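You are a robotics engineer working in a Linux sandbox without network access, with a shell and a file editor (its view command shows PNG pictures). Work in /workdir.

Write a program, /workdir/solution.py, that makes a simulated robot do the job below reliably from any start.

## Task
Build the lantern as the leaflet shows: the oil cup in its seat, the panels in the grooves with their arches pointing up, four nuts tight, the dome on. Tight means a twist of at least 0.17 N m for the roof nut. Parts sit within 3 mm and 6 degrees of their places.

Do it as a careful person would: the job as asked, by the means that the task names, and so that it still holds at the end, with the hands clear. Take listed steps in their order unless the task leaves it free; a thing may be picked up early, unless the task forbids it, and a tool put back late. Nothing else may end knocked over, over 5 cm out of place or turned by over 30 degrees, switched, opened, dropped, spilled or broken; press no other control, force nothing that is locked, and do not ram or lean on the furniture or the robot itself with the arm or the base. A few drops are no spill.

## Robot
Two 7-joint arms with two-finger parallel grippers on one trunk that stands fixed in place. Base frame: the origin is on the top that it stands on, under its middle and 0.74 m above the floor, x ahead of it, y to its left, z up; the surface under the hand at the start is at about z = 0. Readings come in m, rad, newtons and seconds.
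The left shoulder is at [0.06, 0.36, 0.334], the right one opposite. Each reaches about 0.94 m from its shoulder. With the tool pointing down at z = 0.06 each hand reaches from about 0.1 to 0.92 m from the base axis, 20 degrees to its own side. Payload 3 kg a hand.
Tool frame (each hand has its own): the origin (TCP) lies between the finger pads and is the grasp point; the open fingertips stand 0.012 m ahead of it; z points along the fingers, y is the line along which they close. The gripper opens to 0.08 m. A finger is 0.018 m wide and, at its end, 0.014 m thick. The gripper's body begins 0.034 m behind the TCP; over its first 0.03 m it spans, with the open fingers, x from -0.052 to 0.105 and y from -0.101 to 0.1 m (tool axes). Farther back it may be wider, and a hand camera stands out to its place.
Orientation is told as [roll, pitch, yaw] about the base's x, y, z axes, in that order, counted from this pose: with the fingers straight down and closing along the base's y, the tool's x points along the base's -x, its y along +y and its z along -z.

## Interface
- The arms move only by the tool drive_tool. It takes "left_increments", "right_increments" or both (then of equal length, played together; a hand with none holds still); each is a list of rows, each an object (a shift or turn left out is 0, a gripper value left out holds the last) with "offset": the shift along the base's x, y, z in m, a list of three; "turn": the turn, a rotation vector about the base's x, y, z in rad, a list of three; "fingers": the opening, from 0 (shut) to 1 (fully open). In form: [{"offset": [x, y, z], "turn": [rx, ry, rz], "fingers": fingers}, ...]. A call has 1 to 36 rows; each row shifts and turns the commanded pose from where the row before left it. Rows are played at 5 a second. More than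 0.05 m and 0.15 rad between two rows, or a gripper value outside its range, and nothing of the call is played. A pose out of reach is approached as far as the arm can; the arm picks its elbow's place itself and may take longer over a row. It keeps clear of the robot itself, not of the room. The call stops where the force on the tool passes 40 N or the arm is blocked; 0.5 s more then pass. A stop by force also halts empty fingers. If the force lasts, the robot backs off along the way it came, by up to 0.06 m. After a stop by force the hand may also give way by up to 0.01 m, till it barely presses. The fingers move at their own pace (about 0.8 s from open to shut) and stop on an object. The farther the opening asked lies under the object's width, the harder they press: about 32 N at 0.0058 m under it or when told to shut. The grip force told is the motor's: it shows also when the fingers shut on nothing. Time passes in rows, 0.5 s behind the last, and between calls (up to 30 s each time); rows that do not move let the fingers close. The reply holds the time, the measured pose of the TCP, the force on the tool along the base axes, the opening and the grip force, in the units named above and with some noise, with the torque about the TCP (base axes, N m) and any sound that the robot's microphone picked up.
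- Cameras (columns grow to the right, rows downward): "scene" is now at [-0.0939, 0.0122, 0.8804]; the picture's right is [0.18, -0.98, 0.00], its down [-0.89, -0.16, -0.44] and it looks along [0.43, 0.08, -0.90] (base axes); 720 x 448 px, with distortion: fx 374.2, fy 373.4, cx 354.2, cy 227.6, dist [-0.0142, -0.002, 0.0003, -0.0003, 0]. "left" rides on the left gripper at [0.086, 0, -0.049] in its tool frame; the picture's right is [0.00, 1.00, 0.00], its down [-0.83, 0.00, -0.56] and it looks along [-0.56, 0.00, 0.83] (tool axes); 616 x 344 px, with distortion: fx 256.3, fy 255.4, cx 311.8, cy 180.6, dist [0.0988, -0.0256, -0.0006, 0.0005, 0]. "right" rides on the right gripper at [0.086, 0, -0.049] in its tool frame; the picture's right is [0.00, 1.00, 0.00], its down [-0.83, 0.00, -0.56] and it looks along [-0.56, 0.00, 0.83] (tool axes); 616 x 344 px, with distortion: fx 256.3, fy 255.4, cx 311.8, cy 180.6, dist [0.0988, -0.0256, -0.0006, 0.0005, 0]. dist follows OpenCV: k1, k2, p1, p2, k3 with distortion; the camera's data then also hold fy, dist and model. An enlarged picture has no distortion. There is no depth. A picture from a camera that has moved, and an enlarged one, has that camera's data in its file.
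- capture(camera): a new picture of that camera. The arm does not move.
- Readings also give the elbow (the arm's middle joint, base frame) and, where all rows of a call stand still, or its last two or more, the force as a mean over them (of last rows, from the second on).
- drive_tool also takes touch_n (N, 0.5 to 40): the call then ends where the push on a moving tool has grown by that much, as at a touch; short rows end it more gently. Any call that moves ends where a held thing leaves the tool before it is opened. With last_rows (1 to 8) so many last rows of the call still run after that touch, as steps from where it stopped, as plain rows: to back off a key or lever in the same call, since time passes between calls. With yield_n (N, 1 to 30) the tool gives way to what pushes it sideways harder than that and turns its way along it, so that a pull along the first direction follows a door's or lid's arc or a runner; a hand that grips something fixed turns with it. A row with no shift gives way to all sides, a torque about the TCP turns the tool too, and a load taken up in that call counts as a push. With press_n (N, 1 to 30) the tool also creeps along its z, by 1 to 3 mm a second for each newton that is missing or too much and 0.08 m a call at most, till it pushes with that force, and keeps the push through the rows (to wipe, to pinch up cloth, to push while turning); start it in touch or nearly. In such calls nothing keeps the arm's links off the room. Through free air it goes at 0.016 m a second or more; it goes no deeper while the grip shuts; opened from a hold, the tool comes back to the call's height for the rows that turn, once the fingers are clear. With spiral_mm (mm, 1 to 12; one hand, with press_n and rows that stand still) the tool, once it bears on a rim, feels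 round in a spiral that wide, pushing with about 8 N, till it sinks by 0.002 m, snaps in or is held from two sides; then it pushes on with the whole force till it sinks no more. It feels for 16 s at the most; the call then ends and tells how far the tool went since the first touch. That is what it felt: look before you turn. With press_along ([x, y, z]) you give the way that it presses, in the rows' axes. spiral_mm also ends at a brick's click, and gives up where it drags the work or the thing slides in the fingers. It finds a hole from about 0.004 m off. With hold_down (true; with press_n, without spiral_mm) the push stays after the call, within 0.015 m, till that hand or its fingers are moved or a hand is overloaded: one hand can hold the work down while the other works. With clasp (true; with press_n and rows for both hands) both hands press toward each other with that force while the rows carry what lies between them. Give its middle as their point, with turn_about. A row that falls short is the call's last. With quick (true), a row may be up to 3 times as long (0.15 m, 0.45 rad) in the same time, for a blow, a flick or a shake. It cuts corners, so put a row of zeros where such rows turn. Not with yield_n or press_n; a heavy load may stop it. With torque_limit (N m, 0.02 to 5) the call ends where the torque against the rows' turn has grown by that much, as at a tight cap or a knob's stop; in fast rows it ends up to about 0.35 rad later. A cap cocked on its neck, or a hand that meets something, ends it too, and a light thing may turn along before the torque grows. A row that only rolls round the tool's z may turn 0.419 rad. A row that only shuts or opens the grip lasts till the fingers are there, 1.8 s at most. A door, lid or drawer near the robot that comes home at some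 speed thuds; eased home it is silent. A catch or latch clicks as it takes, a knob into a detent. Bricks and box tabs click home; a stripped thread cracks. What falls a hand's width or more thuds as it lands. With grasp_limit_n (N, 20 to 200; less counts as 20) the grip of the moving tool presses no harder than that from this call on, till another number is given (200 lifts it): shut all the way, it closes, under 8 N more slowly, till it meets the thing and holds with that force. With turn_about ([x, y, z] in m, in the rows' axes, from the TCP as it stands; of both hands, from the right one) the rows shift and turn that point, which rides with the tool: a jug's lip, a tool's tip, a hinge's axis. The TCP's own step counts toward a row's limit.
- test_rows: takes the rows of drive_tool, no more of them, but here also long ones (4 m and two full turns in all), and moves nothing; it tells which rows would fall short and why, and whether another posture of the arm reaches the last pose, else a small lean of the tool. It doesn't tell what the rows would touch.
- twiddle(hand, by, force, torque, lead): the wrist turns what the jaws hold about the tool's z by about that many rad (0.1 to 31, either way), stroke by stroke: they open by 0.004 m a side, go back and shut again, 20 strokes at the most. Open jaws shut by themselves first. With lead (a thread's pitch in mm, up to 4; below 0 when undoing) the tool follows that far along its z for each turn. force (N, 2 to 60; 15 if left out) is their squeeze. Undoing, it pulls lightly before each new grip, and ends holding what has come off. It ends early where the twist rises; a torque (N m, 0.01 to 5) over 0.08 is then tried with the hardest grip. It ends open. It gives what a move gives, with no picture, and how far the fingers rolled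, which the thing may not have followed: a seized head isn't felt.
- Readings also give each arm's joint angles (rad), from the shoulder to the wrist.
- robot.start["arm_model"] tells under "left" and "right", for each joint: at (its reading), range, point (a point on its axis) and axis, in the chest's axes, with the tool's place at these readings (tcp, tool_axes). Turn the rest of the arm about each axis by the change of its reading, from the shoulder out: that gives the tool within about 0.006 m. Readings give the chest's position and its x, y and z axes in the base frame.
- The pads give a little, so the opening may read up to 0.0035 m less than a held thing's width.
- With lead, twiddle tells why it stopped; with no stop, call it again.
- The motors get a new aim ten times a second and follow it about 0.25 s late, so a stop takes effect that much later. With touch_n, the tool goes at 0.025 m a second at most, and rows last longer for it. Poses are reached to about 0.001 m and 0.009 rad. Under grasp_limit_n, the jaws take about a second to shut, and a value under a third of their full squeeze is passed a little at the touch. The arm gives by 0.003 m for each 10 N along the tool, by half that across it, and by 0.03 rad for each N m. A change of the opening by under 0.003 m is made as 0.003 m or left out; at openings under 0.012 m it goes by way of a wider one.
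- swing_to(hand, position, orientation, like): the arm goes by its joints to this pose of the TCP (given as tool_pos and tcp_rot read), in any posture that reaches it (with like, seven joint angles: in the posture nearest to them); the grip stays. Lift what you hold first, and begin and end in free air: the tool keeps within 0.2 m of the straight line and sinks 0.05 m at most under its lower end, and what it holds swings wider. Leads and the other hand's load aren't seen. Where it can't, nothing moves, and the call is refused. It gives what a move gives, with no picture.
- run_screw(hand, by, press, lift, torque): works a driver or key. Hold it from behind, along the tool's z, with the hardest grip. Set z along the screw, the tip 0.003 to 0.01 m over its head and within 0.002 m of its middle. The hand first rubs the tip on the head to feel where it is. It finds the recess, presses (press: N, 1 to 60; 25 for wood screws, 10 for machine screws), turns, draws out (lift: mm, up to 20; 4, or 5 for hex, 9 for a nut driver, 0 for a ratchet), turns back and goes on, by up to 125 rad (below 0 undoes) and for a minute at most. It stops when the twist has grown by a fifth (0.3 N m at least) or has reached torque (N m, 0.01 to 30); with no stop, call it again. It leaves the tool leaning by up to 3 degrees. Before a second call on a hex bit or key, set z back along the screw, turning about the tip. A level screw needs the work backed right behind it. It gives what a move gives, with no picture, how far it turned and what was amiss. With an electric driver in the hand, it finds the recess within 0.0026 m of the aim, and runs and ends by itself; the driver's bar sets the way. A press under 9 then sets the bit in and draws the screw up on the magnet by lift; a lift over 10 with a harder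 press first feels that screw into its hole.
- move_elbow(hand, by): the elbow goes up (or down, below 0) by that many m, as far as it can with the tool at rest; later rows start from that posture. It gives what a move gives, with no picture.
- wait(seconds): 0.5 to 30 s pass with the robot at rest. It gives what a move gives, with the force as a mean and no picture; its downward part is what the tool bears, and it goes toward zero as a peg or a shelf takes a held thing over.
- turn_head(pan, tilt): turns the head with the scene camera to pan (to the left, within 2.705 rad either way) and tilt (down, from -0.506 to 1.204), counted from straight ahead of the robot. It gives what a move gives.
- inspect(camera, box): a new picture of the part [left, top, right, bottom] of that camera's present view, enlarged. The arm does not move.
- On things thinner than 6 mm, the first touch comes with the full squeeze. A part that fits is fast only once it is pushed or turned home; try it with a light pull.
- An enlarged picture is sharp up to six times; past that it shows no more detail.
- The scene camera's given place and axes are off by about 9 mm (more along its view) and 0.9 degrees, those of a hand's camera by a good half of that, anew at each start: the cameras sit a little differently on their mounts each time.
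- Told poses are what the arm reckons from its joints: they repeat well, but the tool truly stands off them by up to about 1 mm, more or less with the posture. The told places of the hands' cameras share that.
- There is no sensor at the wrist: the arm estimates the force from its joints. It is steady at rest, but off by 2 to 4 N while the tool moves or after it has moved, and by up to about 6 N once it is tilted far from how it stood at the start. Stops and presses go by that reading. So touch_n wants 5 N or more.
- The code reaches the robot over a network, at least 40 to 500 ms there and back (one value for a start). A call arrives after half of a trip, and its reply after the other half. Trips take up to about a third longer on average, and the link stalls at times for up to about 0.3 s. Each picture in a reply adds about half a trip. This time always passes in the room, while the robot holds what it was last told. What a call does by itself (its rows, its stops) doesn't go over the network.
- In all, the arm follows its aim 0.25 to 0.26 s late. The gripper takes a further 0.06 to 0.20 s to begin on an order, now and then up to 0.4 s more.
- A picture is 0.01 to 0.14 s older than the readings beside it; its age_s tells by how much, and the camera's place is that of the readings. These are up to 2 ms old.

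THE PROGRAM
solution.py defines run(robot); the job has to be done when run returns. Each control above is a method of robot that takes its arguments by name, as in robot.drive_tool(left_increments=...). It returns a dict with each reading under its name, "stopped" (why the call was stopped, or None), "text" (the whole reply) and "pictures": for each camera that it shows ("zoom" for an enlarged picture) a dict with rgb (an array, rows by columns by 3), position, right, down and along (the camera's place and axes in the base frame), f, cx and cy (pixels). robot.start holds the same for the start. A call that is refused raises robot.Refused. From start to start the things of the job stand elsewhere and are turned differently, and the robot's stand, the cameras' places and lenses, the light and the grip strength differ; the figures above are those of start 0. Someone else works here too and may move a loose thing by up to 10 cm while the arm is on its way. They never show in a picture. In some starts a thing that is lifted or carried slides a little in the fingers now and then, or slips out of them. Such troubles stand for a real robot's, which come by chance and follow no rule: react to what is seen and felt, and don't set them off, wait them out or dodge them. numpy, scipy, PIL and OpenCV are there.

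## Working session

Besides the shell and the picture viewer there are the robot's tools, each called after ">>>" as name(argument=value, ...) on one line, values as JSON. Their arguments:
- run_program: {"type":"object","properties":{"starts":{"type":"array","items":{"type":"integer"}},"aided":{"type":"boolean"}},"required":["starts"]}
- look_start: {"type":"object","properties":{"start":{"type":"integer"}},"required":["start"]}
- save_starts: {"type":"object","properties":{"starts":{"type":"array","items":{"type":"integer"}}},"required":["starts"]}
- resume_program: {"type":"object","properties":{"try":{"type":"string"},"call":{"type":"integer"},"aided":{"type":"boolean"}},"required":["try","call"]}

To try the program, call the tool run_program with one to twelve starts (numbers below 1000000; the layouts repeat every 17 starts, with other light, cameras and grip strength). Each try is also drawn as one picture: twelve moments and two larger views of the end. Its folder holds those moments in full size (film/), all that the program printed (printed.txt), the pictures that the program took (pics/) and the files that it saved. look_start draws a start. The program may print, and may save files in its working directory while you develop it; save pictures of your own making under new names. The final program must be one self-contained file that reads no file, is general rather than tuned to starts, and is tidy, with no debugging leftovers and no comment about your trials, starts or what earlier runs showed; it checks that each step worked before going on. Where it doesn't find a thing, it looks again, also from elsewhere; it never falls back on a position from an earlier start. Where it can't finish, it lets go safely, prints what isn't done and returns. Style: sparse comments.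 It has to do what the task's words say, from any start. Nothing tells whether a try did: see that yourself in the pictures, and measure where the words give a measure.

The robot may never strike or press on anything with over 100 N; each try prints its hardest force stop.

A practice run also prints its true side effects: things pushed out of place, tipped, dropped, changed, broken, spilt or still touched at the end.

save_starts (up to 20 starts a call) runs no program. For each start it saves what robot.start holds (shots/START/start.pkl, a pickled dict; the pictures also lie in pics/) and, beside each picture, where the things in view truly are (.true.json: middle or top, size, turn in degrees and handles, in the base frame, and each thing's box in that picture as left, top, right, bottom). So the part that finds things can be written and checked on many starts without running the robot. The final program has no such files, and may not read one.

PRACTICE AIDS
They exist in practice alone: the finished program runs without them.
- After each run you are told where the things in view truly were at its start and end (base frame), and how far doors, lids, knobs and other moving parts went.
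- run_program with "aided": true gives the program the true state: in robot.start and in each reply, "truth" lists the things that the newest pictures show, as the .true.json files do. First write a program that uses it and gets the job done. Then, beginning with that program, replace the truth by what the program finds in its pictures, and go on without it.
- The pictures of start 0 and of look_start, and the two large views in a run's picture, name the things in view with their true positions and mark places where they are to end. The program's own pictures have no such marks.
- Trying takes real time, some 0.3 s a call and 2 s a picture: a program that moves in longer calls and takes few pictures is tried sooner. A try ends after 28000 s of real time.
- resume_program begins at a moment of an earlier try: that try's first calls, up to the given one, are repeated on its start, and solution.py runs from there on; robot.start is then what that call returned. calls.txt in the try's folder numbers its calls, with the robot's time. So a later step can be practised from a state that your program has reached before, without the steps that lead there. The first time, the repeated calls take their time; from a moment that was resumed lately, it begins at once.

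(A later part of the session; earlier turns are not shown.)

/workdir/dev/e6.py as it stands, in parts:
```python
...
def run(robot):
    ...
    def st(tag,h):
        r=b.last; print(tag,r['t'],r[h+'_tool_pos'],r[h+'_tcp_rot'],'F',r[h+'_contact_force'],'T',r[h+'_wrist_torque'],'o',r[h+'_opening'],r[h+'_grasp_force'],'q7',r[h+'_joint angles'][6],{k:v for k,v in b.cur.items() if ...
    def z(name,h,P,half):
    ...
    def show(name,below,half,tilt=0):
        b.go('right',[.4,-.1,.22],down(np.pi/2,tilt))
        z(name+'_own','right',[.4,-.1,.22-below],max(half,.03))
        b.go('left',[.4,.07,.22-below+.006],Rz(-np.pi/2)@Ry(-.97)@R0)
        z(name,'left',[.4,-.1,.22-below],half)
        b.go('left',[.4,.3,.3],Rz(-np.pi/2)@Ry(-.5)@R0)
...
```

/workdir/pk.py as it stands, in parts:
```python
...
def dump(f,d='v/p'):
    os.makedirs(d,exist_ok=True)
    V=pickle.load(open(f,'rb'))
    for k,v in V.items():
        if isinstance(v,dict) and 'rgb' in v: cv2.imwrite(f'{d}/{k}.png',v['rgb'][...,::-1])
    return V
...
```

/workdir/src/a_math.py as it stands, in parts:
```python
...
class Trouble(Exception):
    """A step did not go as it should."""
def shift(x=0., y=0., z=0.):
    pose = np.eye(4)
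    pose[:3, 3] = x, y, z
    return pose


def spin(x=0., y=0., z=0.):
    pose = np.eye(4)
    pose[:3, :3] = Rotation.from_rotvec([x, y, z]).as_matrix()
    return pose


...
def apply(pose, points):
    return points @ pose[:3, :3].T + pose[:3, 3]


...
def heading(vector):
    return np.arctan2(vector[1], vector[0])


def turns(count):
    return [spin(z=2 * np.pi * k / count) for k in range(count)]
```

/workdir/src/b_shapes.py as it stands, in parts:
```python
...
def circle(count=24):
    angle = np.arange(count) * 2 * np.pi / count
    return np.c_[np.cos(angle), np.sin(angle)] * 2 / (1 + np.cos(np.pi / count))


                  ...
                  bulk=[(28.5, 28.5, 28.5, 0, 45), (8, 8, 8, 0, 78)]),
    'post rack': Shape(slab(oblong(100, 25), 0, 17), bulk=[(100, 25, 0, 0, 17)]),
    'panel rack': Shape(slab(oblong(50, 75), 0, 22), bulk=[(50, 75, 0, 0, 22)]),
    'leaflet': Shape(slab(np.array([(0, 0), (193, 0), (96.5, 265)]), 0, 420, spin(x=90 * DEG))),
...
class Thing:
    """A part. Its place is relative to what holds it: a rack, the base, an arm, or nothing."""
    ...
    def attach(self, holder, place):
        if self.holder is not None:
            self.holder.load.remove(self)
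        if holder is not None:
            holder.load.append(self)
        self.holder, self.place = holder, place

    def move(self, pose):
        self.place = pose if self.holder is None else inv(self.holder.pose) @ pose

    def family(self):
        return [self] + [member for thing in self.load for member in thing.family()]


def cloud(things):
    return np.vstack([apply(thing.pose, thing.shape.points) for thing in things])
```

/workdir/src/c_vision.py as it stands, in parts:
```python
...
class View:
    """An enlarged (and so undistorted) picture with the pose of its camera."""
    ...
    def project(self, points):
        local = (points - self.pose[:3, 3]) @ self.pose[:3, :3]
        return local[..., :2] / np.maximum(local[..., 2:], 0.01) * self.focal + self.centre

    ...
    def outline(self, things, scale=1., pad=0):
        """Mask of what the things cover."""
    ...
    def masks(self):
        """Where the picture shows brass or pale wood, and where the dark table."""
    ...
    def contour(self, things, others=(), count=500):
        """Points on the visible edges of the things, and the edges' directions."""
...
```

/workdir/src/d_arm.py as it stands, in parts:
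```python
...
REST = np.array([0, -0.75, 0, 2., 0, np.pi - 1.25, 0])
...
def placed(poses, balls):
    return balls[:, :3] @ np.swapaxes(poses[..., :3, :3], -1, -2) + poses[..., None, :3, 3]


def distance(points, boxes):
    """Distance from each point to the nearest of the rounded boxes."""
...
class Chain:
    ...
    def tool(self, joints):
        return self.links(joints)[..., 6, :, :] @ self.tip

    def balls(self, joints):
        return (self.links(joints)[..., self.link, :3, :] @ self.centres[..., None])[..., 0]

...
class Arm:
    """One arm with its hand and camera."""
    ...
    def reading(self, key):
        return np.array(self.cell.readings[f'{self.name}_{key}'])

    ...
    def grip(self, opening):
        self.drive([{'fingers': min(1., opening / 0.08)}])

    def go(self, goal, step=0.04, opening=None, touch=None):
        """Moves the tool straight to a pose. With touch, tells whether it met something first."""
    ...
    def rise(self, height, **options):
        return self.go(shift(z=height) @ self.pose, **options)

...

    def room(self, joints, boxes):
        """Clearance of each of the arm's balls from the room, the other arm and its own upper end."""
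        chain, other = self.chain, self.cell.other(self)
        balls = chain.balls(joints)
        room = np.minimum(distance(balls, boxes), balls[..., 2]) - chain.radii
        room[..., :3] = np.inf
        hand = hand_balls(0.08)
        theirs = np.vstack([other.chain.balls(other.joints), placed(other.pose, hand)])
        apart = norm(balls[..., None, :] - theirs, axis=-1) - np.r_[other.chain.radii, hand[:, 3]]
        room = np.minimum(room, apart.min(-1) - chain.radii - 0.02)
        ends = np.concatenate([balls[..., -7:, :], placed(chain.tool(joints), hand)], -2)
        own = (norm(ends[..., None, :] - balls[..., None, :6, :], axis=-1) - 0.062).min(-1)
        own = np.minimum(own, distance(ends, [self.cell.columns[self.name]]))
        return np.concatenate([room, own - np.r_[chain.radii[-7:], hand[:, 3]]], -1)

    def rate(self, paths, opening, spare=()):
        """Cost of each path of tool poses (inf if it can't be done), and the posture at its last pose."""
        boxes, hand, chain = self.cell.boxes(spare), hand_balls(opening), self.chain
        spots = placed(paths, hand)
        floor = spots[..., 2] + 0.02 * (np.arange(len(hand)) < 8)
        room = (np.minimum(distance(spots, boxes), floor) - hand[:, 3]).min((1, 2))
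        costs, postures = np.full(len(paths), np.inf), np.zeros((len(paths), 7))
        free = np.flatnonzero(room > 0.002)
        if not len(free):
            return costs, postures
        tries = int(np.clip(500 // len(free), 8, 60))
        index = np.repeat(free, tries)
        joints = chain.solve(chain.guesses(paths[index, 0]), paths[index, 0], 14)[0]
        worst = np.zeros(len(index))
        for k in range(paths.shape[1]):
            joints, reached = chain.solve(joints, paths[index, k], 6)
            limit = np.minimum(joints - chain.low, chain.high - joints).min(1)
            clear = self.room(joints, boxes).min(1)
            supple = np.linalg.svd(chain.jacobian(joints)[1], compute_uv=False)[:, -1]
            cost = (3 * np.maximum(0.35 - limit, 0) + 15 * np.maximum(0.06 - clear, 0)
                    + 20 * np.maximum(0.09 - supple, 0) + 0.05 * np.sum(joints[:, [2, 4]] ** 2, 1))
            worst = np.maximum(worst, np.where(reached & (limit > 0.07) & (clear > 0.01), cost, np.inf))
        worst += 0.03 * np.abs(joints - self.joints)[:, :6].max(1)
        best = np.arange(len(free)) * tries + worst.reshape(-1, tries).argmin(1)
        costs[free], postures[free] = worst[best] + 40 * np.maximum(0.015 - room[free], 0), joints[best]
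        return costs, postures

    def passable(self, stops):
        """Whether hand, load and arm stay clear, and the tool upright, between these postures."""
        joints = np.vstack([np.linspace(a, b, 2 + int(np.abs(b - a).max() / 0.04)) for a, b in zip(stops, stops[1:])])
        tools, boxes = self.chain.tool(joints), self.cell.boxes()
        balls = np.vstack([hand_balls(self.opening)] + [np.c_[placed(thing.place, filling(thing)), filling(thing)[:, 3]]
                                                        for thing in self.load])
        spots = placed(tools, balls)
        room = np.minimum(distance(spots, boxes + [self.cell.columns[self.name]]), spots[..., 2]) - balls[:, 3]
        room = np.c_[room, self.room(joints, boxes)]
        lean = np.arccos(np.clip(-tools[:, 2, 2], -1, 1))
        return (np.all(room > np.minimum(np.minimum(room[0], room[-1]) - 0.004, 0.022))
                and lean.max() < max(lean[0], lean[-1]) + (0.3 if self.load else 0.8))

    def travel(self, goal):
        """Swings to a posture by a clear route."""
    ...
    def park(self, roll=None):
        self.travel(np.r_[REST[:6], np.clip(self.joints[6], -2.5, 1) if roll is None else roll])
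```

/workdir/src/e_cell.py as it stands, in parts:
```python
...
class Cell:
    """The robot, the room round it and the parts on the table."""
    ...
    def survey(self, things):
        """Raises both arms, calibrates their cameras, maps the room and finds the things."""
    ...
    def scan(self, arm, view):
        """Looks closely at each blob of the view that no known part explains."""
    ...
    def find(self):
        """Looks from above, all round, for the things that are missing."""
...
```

```bash
cd /workdir; python3 - <<'E'
s=open('src/d_arm.py').read()
s=s.replace('''    def room(self, joints, boxes):
        """Clearance of each of the arm's balls from the room, the other arm and its own upper end."""
        chain, other = self.chain, self.cell.other(self)
''','''    def room(self, joints, boxes, their_joints):
        """Clearance of each of the arm's balls from the room, the other arm and its own upper end."""
        chain, other = self.chain, self.cell.other(self).chain
''').replace("np.vstack([other.chain.balls(other.joints), placed(other.pose, hand)])","np.vstack([other.balls(their_joints), placed(other.tool(their_joints), hand)])").replace("np.r_[other.chain.radii, hand[:, 3]]","np.r_[other.radii, hand[:, 3]]")
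s=s.replace("self.room(joints, boxes).min(1)","self.room(joints, boxes, REST).min(1)").replace("np.c_[room, self.room(joints, boxes)]","np.c_[room, self.room(joints, boxes, self.cell.other(self).joints)]")
open('src/d_arm.py','w').write(s)
E
cat > src/f_job.py <<'E'


# ---------------------------------------------------------------- the job

HOVER = 0.135
# In mm: the part's width between the pads, the opening to come with, the TCP's height over its foot,
# and how far over its seat it can first touch.
GRIPS = {'base': (29.4, 44, 26, 0), 'cup': (39.5, 60, 25, 5), 'post': (14, 28, 91, 11), 'panel': (2, 20, 83, 92),
         'roof': (54, 74, 19.5, 12), 'nut': (25, 40, 16.5, 9), 'dome': (15, 36, 66, 8)}
POST_SEATS = [turn @ shift(-41 * MM, -41 * MM, 2 * MM) for turn in turns(4)]
STROKE = 45 * DEG


def top_grasps(thing):
    """Tool poses in the part's frame, each with a cost."""
    yaws = turns({'post': 4, 'panel': 2}.get(thing.kind, 24))
    tilts = {'post': (0, -20, 20, 35), 'panel': (0, -12, 12)}.get(thing.kind, (0,))
    height = GRIPS[thing.kind][2] * MM
    return [(yaw @ shift(z=height - 1e-4 * abs(tilt)) @ spin(y=tilt * DEG) @ FINGERS_DOWN, abs(tilt) / 25)
            for yaw in yaws for tilt in tilts]


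def side_grasps(leans):
    """Grasps of a lying nut from above its tip, with the tool this far from the nut's axis."""
    return [(shift(z=14.5 * MM) @ spin(y=-lean * DEG) @ roll @ FINGERS_DOWN @ shift(z=-6 * MM), 0.)
            for lean in leans for roll in turns(2)]


def descents(goals, sweep=0.):
    """Key poses of the way down to each goal, from the goal up."""
    goals = np.array(goals)
    twists = [goals @ spin(z=angle) for angle in (-sweep, sweep) if sweep]
    return np.stack(twists + [shift(z=HOVER * part) @ goals for part in (0, 0.25, 0.6, 1)], 1)


def upright(thing):
    return thing.pose[2, 2] > 0.95


class Job:
    def __init__(self, robot):
        self.cell = Cell(robot)
        self.base, self.cup, self.roof, self.dome = (Thing(kind) for kind in ('base', 'cup', 'roof', 'dome'))
        self.racks = [Thing('post rack'), Thing('panel rack')]
        self.posts, self.panels = (list(rack.load) for rack in self.racks)
        self.nuts = [Thing('nut') for _ in range(4)]
        self.corners = {}

    # Planning

    def placings(self, arm, thing, grasps, seats, sweep=0.):
        """Cost and hovering posture for each grasp at each seat."""
        goals = np.array([seat @ grasp for grasp in grasps for seat, _ in seats])
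        _, first, index = np.unique(goals.reshape(-1, 16).round(4) + 0., axis=0, return_index=True, return_inverse=True)
        costs, postures = arm.rate(descents(goals[first], sweep), GRIPS[thing.kind][1] * MM, [thing])
        costs = costs[index.ravel()]
        outward = goals[:, :2, 3] - self.base.pose[:2, 3]
        costs += 0.2 * (norm(outward, axis=1) < 0.08) * (1 - np.sum(goals[:, :2, 0] * outward / 0.06, 1))
        return (costs.reshape(len(grasps), -1) + [cost for _, cost in seats],
                postures[index.ravel()].reshape(len(grasps), -1, 7))

    def choose(self, thing, grasps, seats, sweep=0.):
        """The cheapest way to take a thing to one of the seats: cost, arm, grasp, hovering posture."""
        best = (np.inf,)
        for arm in self.cell.arms:
            picks = descents([thing.pose @ grasp for grasp, _ in grasps])
            costs, postures = arm.rate(picks, GRIPS[thing.kind][1] * MM, [thing])
            costs += [cost for _, cost in grasps]
            costs += 0.2 * (np.abs(arm.joints - REST)[:6].max() < 0.1)
            fair = [k for k in np.argsort(costs) if costs[k] < min(best[0], costs.min() + 2)]
            if fair:
                costs = costs[fair] + self.placings(arm, thing, [grasps[k][0] for k in fair], seats, sweep)[0].min(1)
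                if costs.min() < best[0]:
                    k = fair[costs.argmin()]
                    best = costs.min(), arm, grasps[k][0], postures[k]
        return best

    def free_spots(self, thing, count):
        """Roomy places on the table that both arms reach, each with a cost."""
        cell = self.cell
        spots = np.stack(np.meshgrid(np.arange(0.22, cell.far - 0.12, 0.02), np.arange(-0.44, 0.45, 0.02), 0), -1)
        spots = spots.reshape(-1, 3)
        boxes = cell.boxes(thing.family())
        room = distance(spots, boxes) - norm(thing.shape.bulk[0, :2])
        tall = distance(spots + [0, 0, 0.09], [box for box in boxes if box[1][4] > 0.06])
        feet = distance(spots, list(cell.columns.values()))
        costs = (20 * np.maximum(0.06 - room, 0) + 8 * np.maximum(0.17 - tall, 0) + 8 * np.maximum(0.25 - feet, 0)
                 + norm(spots[:, :2] - [0.38, 0], axis=1) + 0.5 * norm(spots[:, :2] - thing.pose[:2, 3], axis=1))
        costs[(room < 0.012) | (spots[:, 1] < cell.right + 0.1)] = np.inf
        chosen = []
        while len(chosen) < count and np.isfinite(costs.min()):
            chosen.append((shift(*spots[costs.argmin()]), costs.min()))
            costs[norm(spots - chosen[-1][0][:3, 3], axis=1) < 0.07] = np.inf
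        if not chosen:
            raise Trouble('there is no free place on the table')
        return chosen

    # Looking

    def locate(self, arm, view, thing, spread):
        """Measures a thing that stands on the table, and looks for it anew if it has gone."""
        before, known = thing.pose, self.cell.known()
        spins = not (upright(thing) and thing.kind in ('cup', 'dome', 'nut'))
        axes = shift(*cloud([thing]).mean(0))
        thing.move(shift(z=next(rest for rest, _ in RESTS[thing.kind] if abs(rest[2, 2] - before[2, 2]) < 0.1)[2, 3]
                         - before[2, 3]) @ before)
        support = view.fit(thing, axes, [spread, spread, 0.001, 0, 0, spins * spread * 12], known)
        shown = view.outline(thing.family()) & ~view.outline(view.fingers + arm.load)
        if support < 0.42 or not shown.any() or view.masks()[1][shown].mean() > 0.3:
            thing.move(before)
            self.cell.missing.append(thing)
            self.cell.scan(arm, arm.look())
            raise Trouble(f'the {thing.kind} is not where it was')

    def refine(self, view, thing):
        """Measures a part within the play that its holder leaves it."""
        play = {'post': [0.001, 0.001, 0.0003, 0.015, 0.015, 0.1], 'panel': [0.002, 0.001, 0.0003, 0.04, 0.005, 0.02],
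                'roof': [0.0015, 0.0015, 0.001, 0.005, 0.005, 0.02]}.get(thing.kind, [0.002, 0.002, 0.002, 0.02, 0.02, 0])
        return view.fit(thing, thing.pose, play, self.cell.known(), whole=False)

    def check_hold(self, arm, thing):
        if arm.opening < 0.6 * GRIPS[thing.kind][0] * MM:
            raise Trouble(f'the {thing.kind} is not in the fingers')

    def measure_held(self, arm, view, thing, slide):
        """Measures how a part lies between the pads."""
        self.check_hold(arm, thing)
        before = thing.pose
        spread = [slide, 0.0006, slide, 0.008, 15 * slide, 0.01 * (thing.kind in ('post', 'panel'))]
        if view.fit(thing, arm.pose, spread, self.cell.known()) < 0.35:
            thing.move(before)
            raise Trouble(f'the {thing.kind} cannot be made out in the fingers')

    # Handling

    def fetch(self, thing, arm, grasp, posture):
        cell, opening = self.cell, GRIPS[thing.kind][1] * MM
        cell.other(arm).park()
        arm.travel(posture)
        root = thing.holder or thing
        planned = thing.pose
        self.locate(arm, arm.look(cloud(root.family()), 0.02), root, 0.014)
        if norm(gap(planned, thing.pose)[0]) > 0.01:
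            raise Trouble(f'the {thing.kind} stands off the place that was planned for')
        over = cloud([thing])[:, 2].max() - (thing.pose @ grasp)[2, 3] + 0.022
        arm.go(shift(z=over) @ thing.pose @ grasp, opening=opening)
        view = arm.look(cloud([thing]))
        if root is thing:
            self.locate(arm, view, thing, 0.004)
        elif self.refine(view, thing) < 0.35:
            raise Trouble(f'the {thing.kind} is not in its place in the {root.kind}')
        goal = thing.pose @ grasp
        arm.go(shift(z=over - 0.008) @ goal)
        if arm.go(goal, step=0.005, touch=7) and gap(goal, arm.pose)[0][2] > 0.002:
            raise Trouble(f'the hand met something on its way down to the {thing.kind}')
        arm.grip(0)
        if abs(arm.opening - GRIPS[thing.kind][0] * MM) > min(0.003, 0.7 * GRIPS[thing.kind][0] * MM):
            arm.grip(opening)
            raise Trouble(f'the fingers did not close well on the {thing.kind}')
        place = inv(arm.pose) @ thing.pose
        askew = gap(inv(grasp), place)
        thing.attach(arm, shift(askew[0][0], 0, askew[0][2]) @ inv(grasp))
        arm.rise(0.02, step=0.005)
        arm.rise(HOVER - 0.02, step=0.03)
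        self.measure_held(arm, arm.look(cloud([thing]), 0.015), thing, 0.006)

    def carry(self, arm, thing, seats, sweep=0.):
        """Brings the held thing over the best of the seats and tells which that is."""
        costs, postures = self.placings(arm, thing, [inv(thing.place)], seats, sweep)
        if not np.isfinite(costs.min()):
            raise Trouble(f'the {thing.kind} cannot be brought to its place as it is held')
        arm.travel(postures[0, costs.argmin()])
        self.check_hold(arm, thing)
        return int(costs.argmin())

    def release(self, arm, thing, holder=None, pose=None):
        pose = thing.pose if pose is None else pose
        arm.grip(GRIPS[thing.kind][1] * MM)
        thing.attach(holder, pose if holder is None else inv(holder.pose) @ pose)
        arm.rise(0.03, step=0.01)
        arm.rise(0.07)

    def set_down(self, arm, thing, seats):
        """Puts the held thing on the table."""
        seat = seats[self.carry(arm, thing, seats)][0]
        arm.go(shift(z=0.015) @ seat @ inv(thing.place))
        self.measure_held(arm, arm.look(cloud([thing]), 0.015), thing, 0.006)
        arm.go(shift(z=0.006) @ seat @ inv(thing.place))
        arm.rise(-0.009, step=0.0015, touch=5)
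        rest = max((rest for rest, _ in RESTS[thing.kind]), key=lambda rest: -abs(rest[2, 2] - seat[2, 2]))
        axis = 0 if rest[2, 2] > 0.5 else 2
        pose = shift(*thing.pose[:2, 3]) @ spin(z=heading(thing.pose[:3, axis])) @ shift(-rest[0, 3]) @ rest
        self.release(arm, thing, pose=pose)
        self.locate(arm, arm.look(cloud([thing]), 0.02), thing, 0.008)

    def holder_of(self, thing):
        return thing.holder if thing.holder in self.cell.arms else None

    def shift_to(self, thing, grasps, seats):
        """Moves a thing to one of these places on the table; False if no arm can."""
        if not self.holder_of(thing):
            cost, *way = self.choose(thing, grasps, seats)
            if not np.isfinite(cost):
                return False
            self.fetch(thing, *way)
        self.set_down(thing.holder, thing, seats)
        return True

    def make_room(self, thing):
        """Moves a thing to a roomier place."""
        lying = not upright(thing)
        grasps = side_grasps((93, 78, 108, 63)) if lying else top_grasps(thing)
        seats = [(spot @ yaw @ (LYING_NUT if lying else SAME), cost)
                 for spot, cost in self.free_spots(thing, 4) for yaw in turns(12)]
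        if not self.shift_to(thing, grasps, seats):
            raise Trouble(f'no hand can get at the {thing.kind}')

    def stand_up(self, nut):
        seats = [(spot @ yaw @ shift(z=8.6 * MM * np.sin(lean * DEG)) @ spin(y=lean * DEG), cost + lean / 20)
                 for spot, cost in self.free_spots(nut, 3) for yaw in turns(12) for lean in (8, 16)]
        if not self.shift_to(nut, side_grasps((43, 60)), seats):
            self.make_room(nut)

    def seat(self, thing, place):
        """Where a part belongs, going by the posts that guide it."""
        pose = self.base.pose @ place
        if thing.kind == 'panel':
            first, second = self.guides(thing, place)
            a, b = apply(first.pose, MM * np.array([5, 0, 103])), apply(second.pose, MM * np.array([0, 5, 103]))
            yaw = heading((b - a) * np.sign((b - a) @ pose[:3, 0]))
            return shift(*(a + b)[:2] / 2, pose[2, 3]) @ spin(z=yaw)
        if thing.kind in ('roof', 'nut'):
            pose[:2, 3] = np.mean([apply(post.pose, np.array([0, 0, 0.115])) for post in self.guides(thing, place)], 0)[:2]
        return pose

    def guides(self, thing, place):
        if thing.kind == 'panel':
            side = int(round(heading(place[:2, 3]) / (90 * DEG))) + 1
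            return [self.corners[side % 4], self.corners[(side + 1) % 4]]
        if thing.kind == 'nut':
            return [min(self.corners.values(), key=lambda post: norm((post.place - place)[:2, 3]))]
        return {'roof': list(self.corners.values()), 'dome': [self.roof]}.get(thing.kind, [])

    def sight(self, arm, thing, place, height):
        """Measures the held part and its seat in one picture, the part being this far over the seat."""
        seat, entry = self.seat(thing, place), GRIPS[thing.kind][3] * MM
        if height > entry + 0.02:
            view = arm.look(cloud(self.base.family() + [thing]))
            self.locate(arm, view, self.base, 0.012)
            self.measure_held(arm, view, thing, 0.006)
            return
        points = cloud([thing])
        points = np.vstack([points[points[:, 2] < points[:, 2].min() + 0.05], seat[:3, 3] + [0, 0, entry]])
        view = arm.look(points, 0.025)
        self.measure_held(arm, view, thing, 0.003)
        view.fit(self.base, seat, [0.002, 0.002, 0.001, 0, 0, 0.005], self.cell.known())
        if thing.kind != 'roof':
            for guide in self.guides(thing, place):
                self.refine(view, guide)

    def insert(self, arm, thing, place):
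        """Lowers the held part into its seat; a nut comes to rest on its stud."""
        entry = GRIPS[thing.kind][3] * MM
        depth = 0.007 * (thing.kind == 'nut')

        def aim(height):
            return shift(z=height) @ self.seat(thing, place) @ inv(thing.place)

        self.sight(arm, thing, place, HOVER)
        for attempt in range(4):
            arm.go(aim(entry + 0.012), step=0.03)
            self.sight(arm, thing, place, entry + 0.012)
            for height in (0.008, 0.005, 0.002):
                arm.go(aim(entry + height))
            if entry > 0.03 and not arm.go(aim(entry - 0.008), step=0.002, touch=6):
                arm.go(aim(0.006), step=0.005, touch=8)
            if entry < 0.03 or gap(aim(0), arm.pose)[0][2] < 0.01:
                arm.go(aim(depth - 0.004), step=0.002, touch=6)
            left = gap(aim(depth), arm.pose)[0][2]
            print(thing.kind, 'left', round(left / MM, 1), (gap(aim(0), arm.pose)[0] / MM).round(1), arm.reading('contact_force'))
            if left < 0.0015:
                return
            arm.rise(entry + 0.012 - left - depth, step=0.01)
        raise Trouble(f'the {thing.kind} does not go into its place')

    def tighten(self, arm, nut):
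        arm.go(arm.pose @ spin(z=-STROKE))
        for _ in range(6):
            reply = self.cell.call('twiddle', hand=arm.name, by=31, lead=1., torque=0.22)
            print(reply['text'])
            if 'twist' in reply['text']:
                break

    def mount(self, thing, places):
        """One go at bringing a part to one of these places on the base; tells which, once it sits there."""
        sweep = STROKE * (thing.kind == 'nut')
        seats = [(self.base.pose @ place, 0.) for place in places]
        if thing.kind == 'nut' and not upright(thing):
            return self.stand_up(thing)
        if not self.holder_of(thing):
            cost, *way = self.choose(thing, top_grasps(thing), seats, sweep)
            if not np.isfinite(cost):
                if thing.holder:
                    raise Trouble(f'no hand can bring the {thing.kind} to its place')
                return self.make_room(thing)
            self.fetch(thing, *way)
        arm = thing.holder
        place = places[self.carry(arm, thing, seats, sweep)]
        self.insert(arm, thing, place)
        if thing.kind == 'nut':
            self.tighten(arm, thing)
        self.release(arm, thing, self.base, self.base.pose @ place)
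        view = arm.look(cloud(self.base.family()))
        self.locate(arm, view, self.base, 0.004)
        if self.refine(view, thing) < 0.3:
            print(f'the {thing.kind} is not seen in its place')
        return place

    def persist(self, action, *arguments):
        """Repeats an action until it gives a result, putting things right after each trouble."""
        for _ in range(8):
            try:
                result = action(*arguments)
                if result is not None:
                    return result
            except Trouble as trouble:
                print('trouble:', trouble)
                self.recover()
        raise Trouble('it failed too often')

    def recover(self):
        cell = self.cell
        for arm in cell.arms:
            for thing in list(arm.load):
                if arm.opening < 0.6 * GRIPS[thing.kind][0] * MM:
                    thing.attach(None, thing.pose)
                    cell.things += [thing] * (thing not in cell.things)
                    cell.missing.append(thing)
            if arm.pose[2, 3] < 0.2:
                arm.rise(min(0.1, 0.22 - arm.pose[2, 3]), step=0.02)
        cell.find()
        if cell.missing:
            raise Trouble('cannot find: ' + ', '.join(thing.kind for thing in cell.missing))

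    def site_cost(self, site):
        """How hard the worst of the places on a base at this site is to work at."""
        work = [(self.posts[0], POST_SEATS, 0), (self.panels[0], self.panel_seats(range(4))[::2], 0),
                (self.nuts[0], [seat @ shift(z=0.106) for seat in POST_SEATS], STROKE)]
        worst = 0.
        for thing, places, sweep in work:
            grasps = [grasp for grasp, cost in top_grasps(thing) if not cost][::3 if sweep else 1]
            seats = [(site @ place, 0.) for place in places]
            arms = self.cell.arms if sweep else [min(self.cell.arms, key=lambda arm: norm(thing.pose[:3, 3] - arm.chain.points[1]))]
            worst = max(worst, np.min([self.placings(arm, thing, grasps, seats, sweep)[0].min(0) for arm in arms], 0).max())
        return worst

    def site_base(self):
        """Leaves the base where it is if there is room to work there, else moves it."""
        cost = self.site_cost(self.base.pose)
        print('site cost', cost)
        if cost < 1.2 and not self.holder_of(self.base):
            return True
        sites = [(spot @ spin(z=heading(self.base.pose[:3, 0])), extra) for spot, extra in self.free_spots(self.base, 4)]
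        sites = [(site, extra + self.site_cost(site)) for site, extra in sites]
        if not self.shift_to(self.base, top_grasps(self.base), sites) and not np.isfinite(cost):
            raise Trouble('there is no place to build at')
        return True

    @staticmethod
    def panel_seats(sides):
        return [turns(4)[side] @ shift(0, -41 * MM, 13 * MM) @ flip for side in sides for flip in turns(2)]

    def build(self):
        cell = self.cell
        cell.survey([self.base, self.cup, self.roof, self.dome, *self.racks, *self.nuts])
        if cell.missing:
            raise Trouble('cannot find: ' + ', '.join(thing.kind for thing in cell.missing))
        self.persist(self.site_base)
        self.persist(self.mount, self.cup, [shift(z=13 * MM) @ yaw for yaw in turns(24)])
        for post in self.posts:
            place = self.persist(self.mount, post, [POST_SEATS[k] for k in range(4) if k not in self.corners])
            self.corners[next(k for k in range(4) if POST_SEATS[k] is place)] = post
        places = self.panel_seats(range(4))
        for panel in self.panels:
            taken = self.persist(self.mount, panel, places)
            places = [place for place in places if norm((place - taken)[:2, 3]) > 0.01]
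        self.persist(self.mount, self.roof, [shift(z=105 * MM) @ yaw for yaw in turns(4)])
        places = [seat @ shift(z=106 * MM) @ yaw for seat in POST_SEATS for yaw in turns(24)]
        for nut in self.nuts:
            taken = self.persist(self.mount, nut, places)
            places = [place for place in places if norm((place - taken)[:2, 3]) > 0.01]
        self.persist(self.mount, self.dome, [shift(z=115 * MM) @ yaw for yaw in turns(24)])
        for arm in cell.arms:
            arm.park()


def run(robot):
    job = Job(robot)
    try:
        job.build()
    except Trouble as trouble:
        print('not finished:', trouble)
E
cat > dev/debug.py <<'E'


# ---- development hooks
import pickle as _pk, time as _time, traceback as _tb, builtins as _bi
np.set_printoptions(precision=2,suppress=True,linewidth=170)
_L={'n':0,'calls':0,'views':[],'cell':None,'quiet':0}
_KIND={'lantern base':'base','oil cup':'cup','lantern roof':'roof','lantern dome':'dome','roof nut':'nut','grooved post':'post','pierced panel':'panel','post rack':'post rack','panel rack':'panel rack'}
_MID={'base':9,'cup':13,'roof':9,'dome':39,'nut':16.7,'post':57.5,'panel':45.5,'post rack':8.5,'panel rack':11}
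_f=open('log.txt','w')
def _log(*a):
    c=_L['cell']; _bi.print('[%d %.0fs]'%(_L['calls'],c.readings['t'] if c else 0),*a,file=_f,flush=True)
def print(*a):
    _log('##',*a)
    if any(w in str(a[0]) for w in ('trouble','not ','done')): _bi.print('[%d]'%_L['calls'],*a)
_call=Cell.call
def call(self,name,**k):
    _L['cell']=self; r=_call(self,name,**k); _L['calls']+=1
    if r.get('stopped') and 'as much as was asked' not in r['stopped']: _log('STOP',name,r['stopped'])
    if r.get('heard'): _log('HEARD',name,r['heard'])
    if name=='inspect': _L['pic']=r['pictures']['zoom']; _L['truth']=r.get('truth',[])
    return r
Cell.call=call
def _state(c):
    return [(t.kind,t.pose,getattr(t.holder,'kind',getattr(t.holder,'name',None))) for t in c.known()]
_look=Arm.look
def look(self,*a,**k):
    v=_look(self,*a,**k); v.id=_L['calls']; v.truth=_L['truth']; v.fits=[]
    p=dict(_L['pic']); p['rgb']=cv2.imencode('.png',p['rgb'])[1]
    _pk.dump(dict(id=v.id,pic=p,mount=self.mount,wood=self.wood,tool=self.pose,opening=self.opening,truth=v.truth,state=_state(self.cell),arm=self.name),_L['out']); _L['out'].flush()
    return v
Arm.look=look
def _err(t,truth):
    c=apply(t.pose,np.array([0,0,_MID[t.kind]*MM])); L=[u for u in truth if _KIND.get(u['name'])==t.kind]
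    if not L: return ''
    u=min(L,key=lambda u:norm(c-u['centre'])); per={'base':90,'roof':90,'post':360,'panel':180,'post rack':180,'panel rack':180}.get(t.kind)
    y=(heading(t.pose[:3,0])/DEG-u['yaw']+per/2)%per-per/2 if per else 0
    return 'err %s %.1f tilt %.1f/%s'%(((c-u['centre'])/MM).round(1),y,np.arccos(np.clip(t.pose[2,2],-1,1))/DEG,u['tilt'])
_fit=View.fit
def fit(self,thing,axes,spread,others=(),whole=True):
    b=thing.pose; s=_fit(self,thing,axes,spread,others,whole)
    if not _L['quiet']:
        w,r=gap(b,thing.pose); held=thing.holder in _L['cell'].arms
        _log('  fit v%d'%self.id,thing.kind+'*'*held,'%.2f'%s,'mv',(w/MM).round(1),(r/DEG).round(1),_err(thing,self.truth))
        _pk.dump(dict(fit=self.id,kind=thing.kind,dots=self.project(self.contour(thing.family() if whole else [thing],[o for o in others if o not in (thing.family() if whole else [thing])])[0])),_L['out'])
    return s
View.fit=fit
_ident=View.identify
def identify(self,*a):
    _L['quiet']=1; r=_ident(self,*a); _L['quiet']=0
    s=' '.join('%s %.2f'%(f[1].kind,f[3]) for f in sorted(self.found,key=lambda f:-f[0])[:4])
    if r: b=r[0].pose; r[0].move(r[1]); s+=' at %s '%r[1][:3,3]+_err(r[0],self.truth); r[0].move(b)
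    _log('  identify v%d'%self.id,s); return r
View.identify=identify
def _wrap(cls,name,show=None):
    f=getattr(cls,name)
    def g(self,*a,**k):
        if not show: _log(name,*[getattr(x,'kind',getattr(x,'name','')) for x in a])
        t=_time.process_time(); r=f(self,*a,**k)
        if show: _log(name,show(self,a,r),'cpu %.1f'%(_time.process_time()-t))
        return r
    setattr(cls,name,g)
for n in('fetch','insert','set_down','release','recover','make_room','stand_up'): _wrap(Job,n)
_wrap(Job,'choose',lambda s,a,r:(a[0].kind,round(r[0],2))+((r[1].name,r[3].round(2),'tilt %.0f'%(np.arccos(-(a[0].pose@r[2])[2,2].clip(-1,1))/DEG)) if len(r)>1 else ()))
_wrap(Cell,'map_room',lambda s,a,r:(round(s.far,3),round(s.left,3),round(s.right,3),[(t.pose[:2,3].round(3),round(heading(t.pose[:3,0])/DEG)) for t in s.leaflet]))
_wrap(Arm,'calibrate',lambda s,a,r:np.r_[s.mount[:3,3],gap(SAME,s.mount)[1]]*1000)
_run=run
def run(robot):
    _L['out']=open('views.pkl','wb')
    try: _run(robot)
    except Exception: _bi.print(_tb.format_exc())
    _log('END cpu',_time.process_time()); _L['out'].close()
E
cat > mk.sh <<'E'
#!/bin/sh
cd /workdir; if [ "$1" = final ]; then cat src/*.py > solution.py; else cat src/*.py dev/debug.py $1 > solution.py; fi; python3 -m py_compile solution.py
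E
chmod +x mk.sh; ./mk.sh
cat > show.py <<'E'
import sys,pickle,cv2,numpy as np
run=sys.argv[1]; ids=[int(a) for a in sys.argv[3:]]; cols=int(sys.argv[2]); f=open(run+'/views.pkl','rb'); ims={}; k=3/cols if cols<3 else 1
C=[(255,0,0),(0,255,0),(0,255,255),(255,0,255)]; n={}
while 1:
    try: e=pickle.load(f)
    except Exception: break
    if e.get('id') in ids:
        im=cv2.imdecode(e['pic']['rgb'],1); im=cv2.resize((255*(im/255)**.85).astype(np.uint8),None,fx=k,fy=k,interpolation=cv2.INTER_CUBIC); cv2.putText(im,str(e['id']),(3,14),0,.5,(255,255,0)); ims[e['id']]=im; n[e['id']]=0
    if e.get('fit') in ims:
        for u in e['dots']: cv2.circle(ims[e['fit']],tuple(((u+.5)*k*16-8).astype(int)),11,C[n[e['fit']]%4],-1,cv2.LINE_AA,4)
        n[e['fit']]+=1
L=[ims[i] for i in ids if i in ims]; L+=[L[0]*0]*(-len(L)%cols)
cv2.imwrite('v/a.png',np.vstack([np.hstack(L[i:i+cols]) for i in range(0,len(L),cols)])[...,::-1])
E
```

```text
(no output)
```

>>> run_program(starts=[5], aided=true)

```text
start 5: the program ran to its end; ended at 23 s after 23 calls; force stops 0; side effects: none; picture: runs/011_start5/film.png
truly, at the start (base frame, m): lantern base middle [0.376, -0.107, 0.009], turned 178.0 degrees; oil cup middle [0.197, -0.096, 0.013], turned -85.0 degrees; lantern roof middle [0.548, -0.047, 0.009], turned -95.0 degrees; grooved post middle [0.242, 0.28, 0.064], turned -119.0 degrees; pierced panel middle [0.471, 0.125, 0.052], turned -74.0 degrees; grooved post middle [0.216, 0.234, 0.064], turned -119.0 degrees; pierced panel middle [0.509, 0.136, 0.052], turned -74.0 degrees; grooved post middle [0.191, 0.189, 0.064], turned -119.0 degrees; pierced panel middle [0.547, 0.147, 0.052], turned -74.0 degrees; grooved post middle [0.166,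 0.143, 0.064], turned -119.0 degrees; pierced panel middle [0.586, 0.159, 0.052], turned -74.0 degrees; lantern dome middle [0.305, -0.319, 0.039], turned 112.0 degrees; roof nut middle [0.254, -0.408, 0.012], turned -40.0 degrees; roof nut middle [0.456, -0.311, 0.012], turned 172.0 degrees; roof nut middle [0.248, -0.173, 0.012], turned -165.0 degrees; roof nut middle [0.3, -0.204, 0.012], turned 79.0 degrees
truly, at the end (base frame, m): lantern base middle [0.376, -0.107, 0.009], turned 178.0 degrees; oil cup middle [0.197, -0.096, 0.013], turned -85.0 degrees; lantern roof middle [0.548, -0.047, 0.009], turned -95.0 degrees; grooved post middle [0.242, 0.28, 0.064], turned -119.0 degrees; pierced panel middle [0.471, 0.125, 0.052], turned -74.0 degrees; grooved post middle [0.216, 0.234, 0.064], turned -119.0 degrees; pierced panel middle [0.509, 0.136, 0.052], turned -74.0 degrees; grooved post middle [0.191, 0.189, 0.064], turned -119.0 degrees; pierced panel middle [0.547, 0.147, 0.052], turned -74.0 degrees; grooved post middle [0.166, 0.143, 0.064], turned -119.0 degrees; pierced panel middle [0.586, 0.159, 0.052], turned -74.0 degrees; lantern dome middle [0.305, -0.319, 0.039], turned 112.0 degrees; roof nut middle [0.254, -0.408, 0.012], turned -40.0 degrees; roof nut middle [0.456, -0.311, 0.012], turned 172.0 degrees; roof nut middle [0.248, -0.173, 0.012], turned -165.0 degrees; roof nut middle [0.3, -0.204, 0.012], turned 79.0 degrees
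[23] trouble: there is no place to build at
[23] trouble: there is no place to build at
[23] trouble: there is no place to build at
[23] trouble: there is no place to build at
[23] trouble: there is no place to build at
[23] trouble: there is no place to build at
[23] trouble: there is no place to build at
[23] trouble: there is no place to build at
[23] not finished: it failed too often
```

```bash
cd /workdir; ls; wc -l src/*.py dev/*.py; cat mk.sh; cat runs/011_start5/log.txt | tail -60
```

```text
__pycache__
dev
mk.sh
mont.py
pics
pk.py
runs
shots
show.py
solution.py
src
start0
v
    61 src/a_math.py
   120 src/b_shapes.py
   239 src/c_vision.py
   290 src/d_arm.py
   113 src/e_cell.py
   402 src/f_job.py
    38 dev/core0.py
    24 dev/d1.py
    10 dev/d2.py
    71 dev/debug.py
    25 dev/e1.py
    55 dev/e2.py
    56 dev/e3.py
    20 dev/e4.py
    43 dev/e5.py
    64 dev/e6.py
    30 dev/e7.py
    20 dev/f1.py
    48 dev/f2.py
    22 dev/k1.py
    44 dev/lib.py
    29 dev/m1.py
    29 dev/m1b.py
    48 dev/m2.py
    14 dev/o1.py
    12 dev/s1.py
    56 dev/vis0.py
  1983 total
#!/bin/sh
cd /workdir; if [ "$1" = final ]; then cat src/*.py > solution.py; else cat src/*.py dev/debug.py $1 > solution.py; fi; python3 -m py_compile solution.py
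[5 6s] calibrate [-2.39  5.18 -1.21 -0.79  6.57 -4.44] cpu 0.2
[7 7s] calibrate [ 1.09  4.99 -1.51  1.63 -3.98 -3.29] cpu 0.2
[9 7s]   identify v9 panel rack 0.70 panel rack 0.70 roof 0.35 roof 0.35 at [ 0.53  0.14 -0.  ] 
[10 7s]   identify v10 base 0.78 base 0.78 roof 0.35 roof 0.35 at [ 0.38 -0.11  0.  ] err [ 0.7 -1.4  0. ] 0.0 tilt 0.0/0
[11 7s]   identify v11 roof 0.48 roof 0.48 cup 0.15 dome 0.07 at [ 0.55 -0.05 -0.  ] err [ 1.  -1.9 -0. ] -0.1 tilt 0.0/0
[12 7s]   identify v12 nut 0.51 nut 0.51 nut 0.27 at [ 0.3  -0.22  0.01] err [ 0.2 -1.1  0.1] 0.0 tilt 93.0/93
[13 7s]   identify v13 nut 0.59 nut 0.58 nut 0.27 at [ 0.47 -0.32  0.01] err [-0.1 -2.2  0.1] 0.0 tilt 93.0/93
[15 7s]   identify v15 dome 0.47 cup 0.08 nut 0.07 nut 0.05 at [ 0.3  -0.32 -0.  ] err [-0.4  0.4 -0. ] 0.0 tilt 0.0/0
[18 16s]   identify v18 post rack 0.83 post rack 0.65 cup 0.09 nut 0.13 at [0.2  0.21 0.  ] 
[19 16s]   identify v19 cup 0.54 nut 0.65 nut 0.63 nut 0.25 at [ 0.19 -0.1   0.  ] err [-3.8 -1.4  0. ] 0.0 tilt 0.0/0
[19 16s]   identify v19 nut 0.65 nut 0.64 nut 0.29 at [ 0.26 -0.17  0.01] err [-4.1 -1.4  0.1] 0.0 tilt 93.0/93
[21 16s]   identify v21 nut 0.60 nut 0.59 nut 0.24 at [ 0.24 -0.4   0.01] err [-4.8 -2.2  0.1] 0.0 tilt 93.0/93
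[23 22s] map_room (np.float64(0.745), np.float64(0.62), np.float64(-0.78), [(array([ 0.5 , -0.26]), 2)]) cpu 0.0
[23 22s] ## site cost inf
[23 22s] choose ('base', inf) cpu 0.9
[23 22s] ## trouble: there is no place to build at
[23 22s] recover
[23 22s] ## site cost inf
[23 22s] choose ('base', inf) cpu 0.8
[23 22s] ## trouble: there is no place to build at
[23 22s] recover
[23 22s] ## site cost inf
[23 22s] choose ('base', inf) cpu 0.8
[23 22s] ## trouble: there is no place to build at
[23 22s] recover
[23 22s] ## site cost inf
[23 22s] choose ('base', inf) cpu 0.9
[23 22s] ## trouble: there is no place to build at
[23 22s] recover
[23 22s] ## site cost inf
[23 22s] choose ('base', inf) cpu 0.9
[23 22s] ## trouble: there is no place to build at
[23 22s] recover
[23 22s] ## site cost inf
[23 22s] choose ('base', inf) cpu 0.9
[23 22s] ## trouble: there is no place to build at
[23 22s] recover
[23 22s] ## site cost inf
[23 22s] choose ('base', inf) cpu 1.3
[23 22s] ## trouble: there is no place to build at
[23 22s] recover
[23 22s] ## site cost inf
[23 22s] choose ('base', inf) cpu 1.1
[23 22s] ## trouble: there is no place to build at
[23 22s] recover
[23 22s] ## not finished: it failed too often
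[23 22s] END cpu 70.184200825
```

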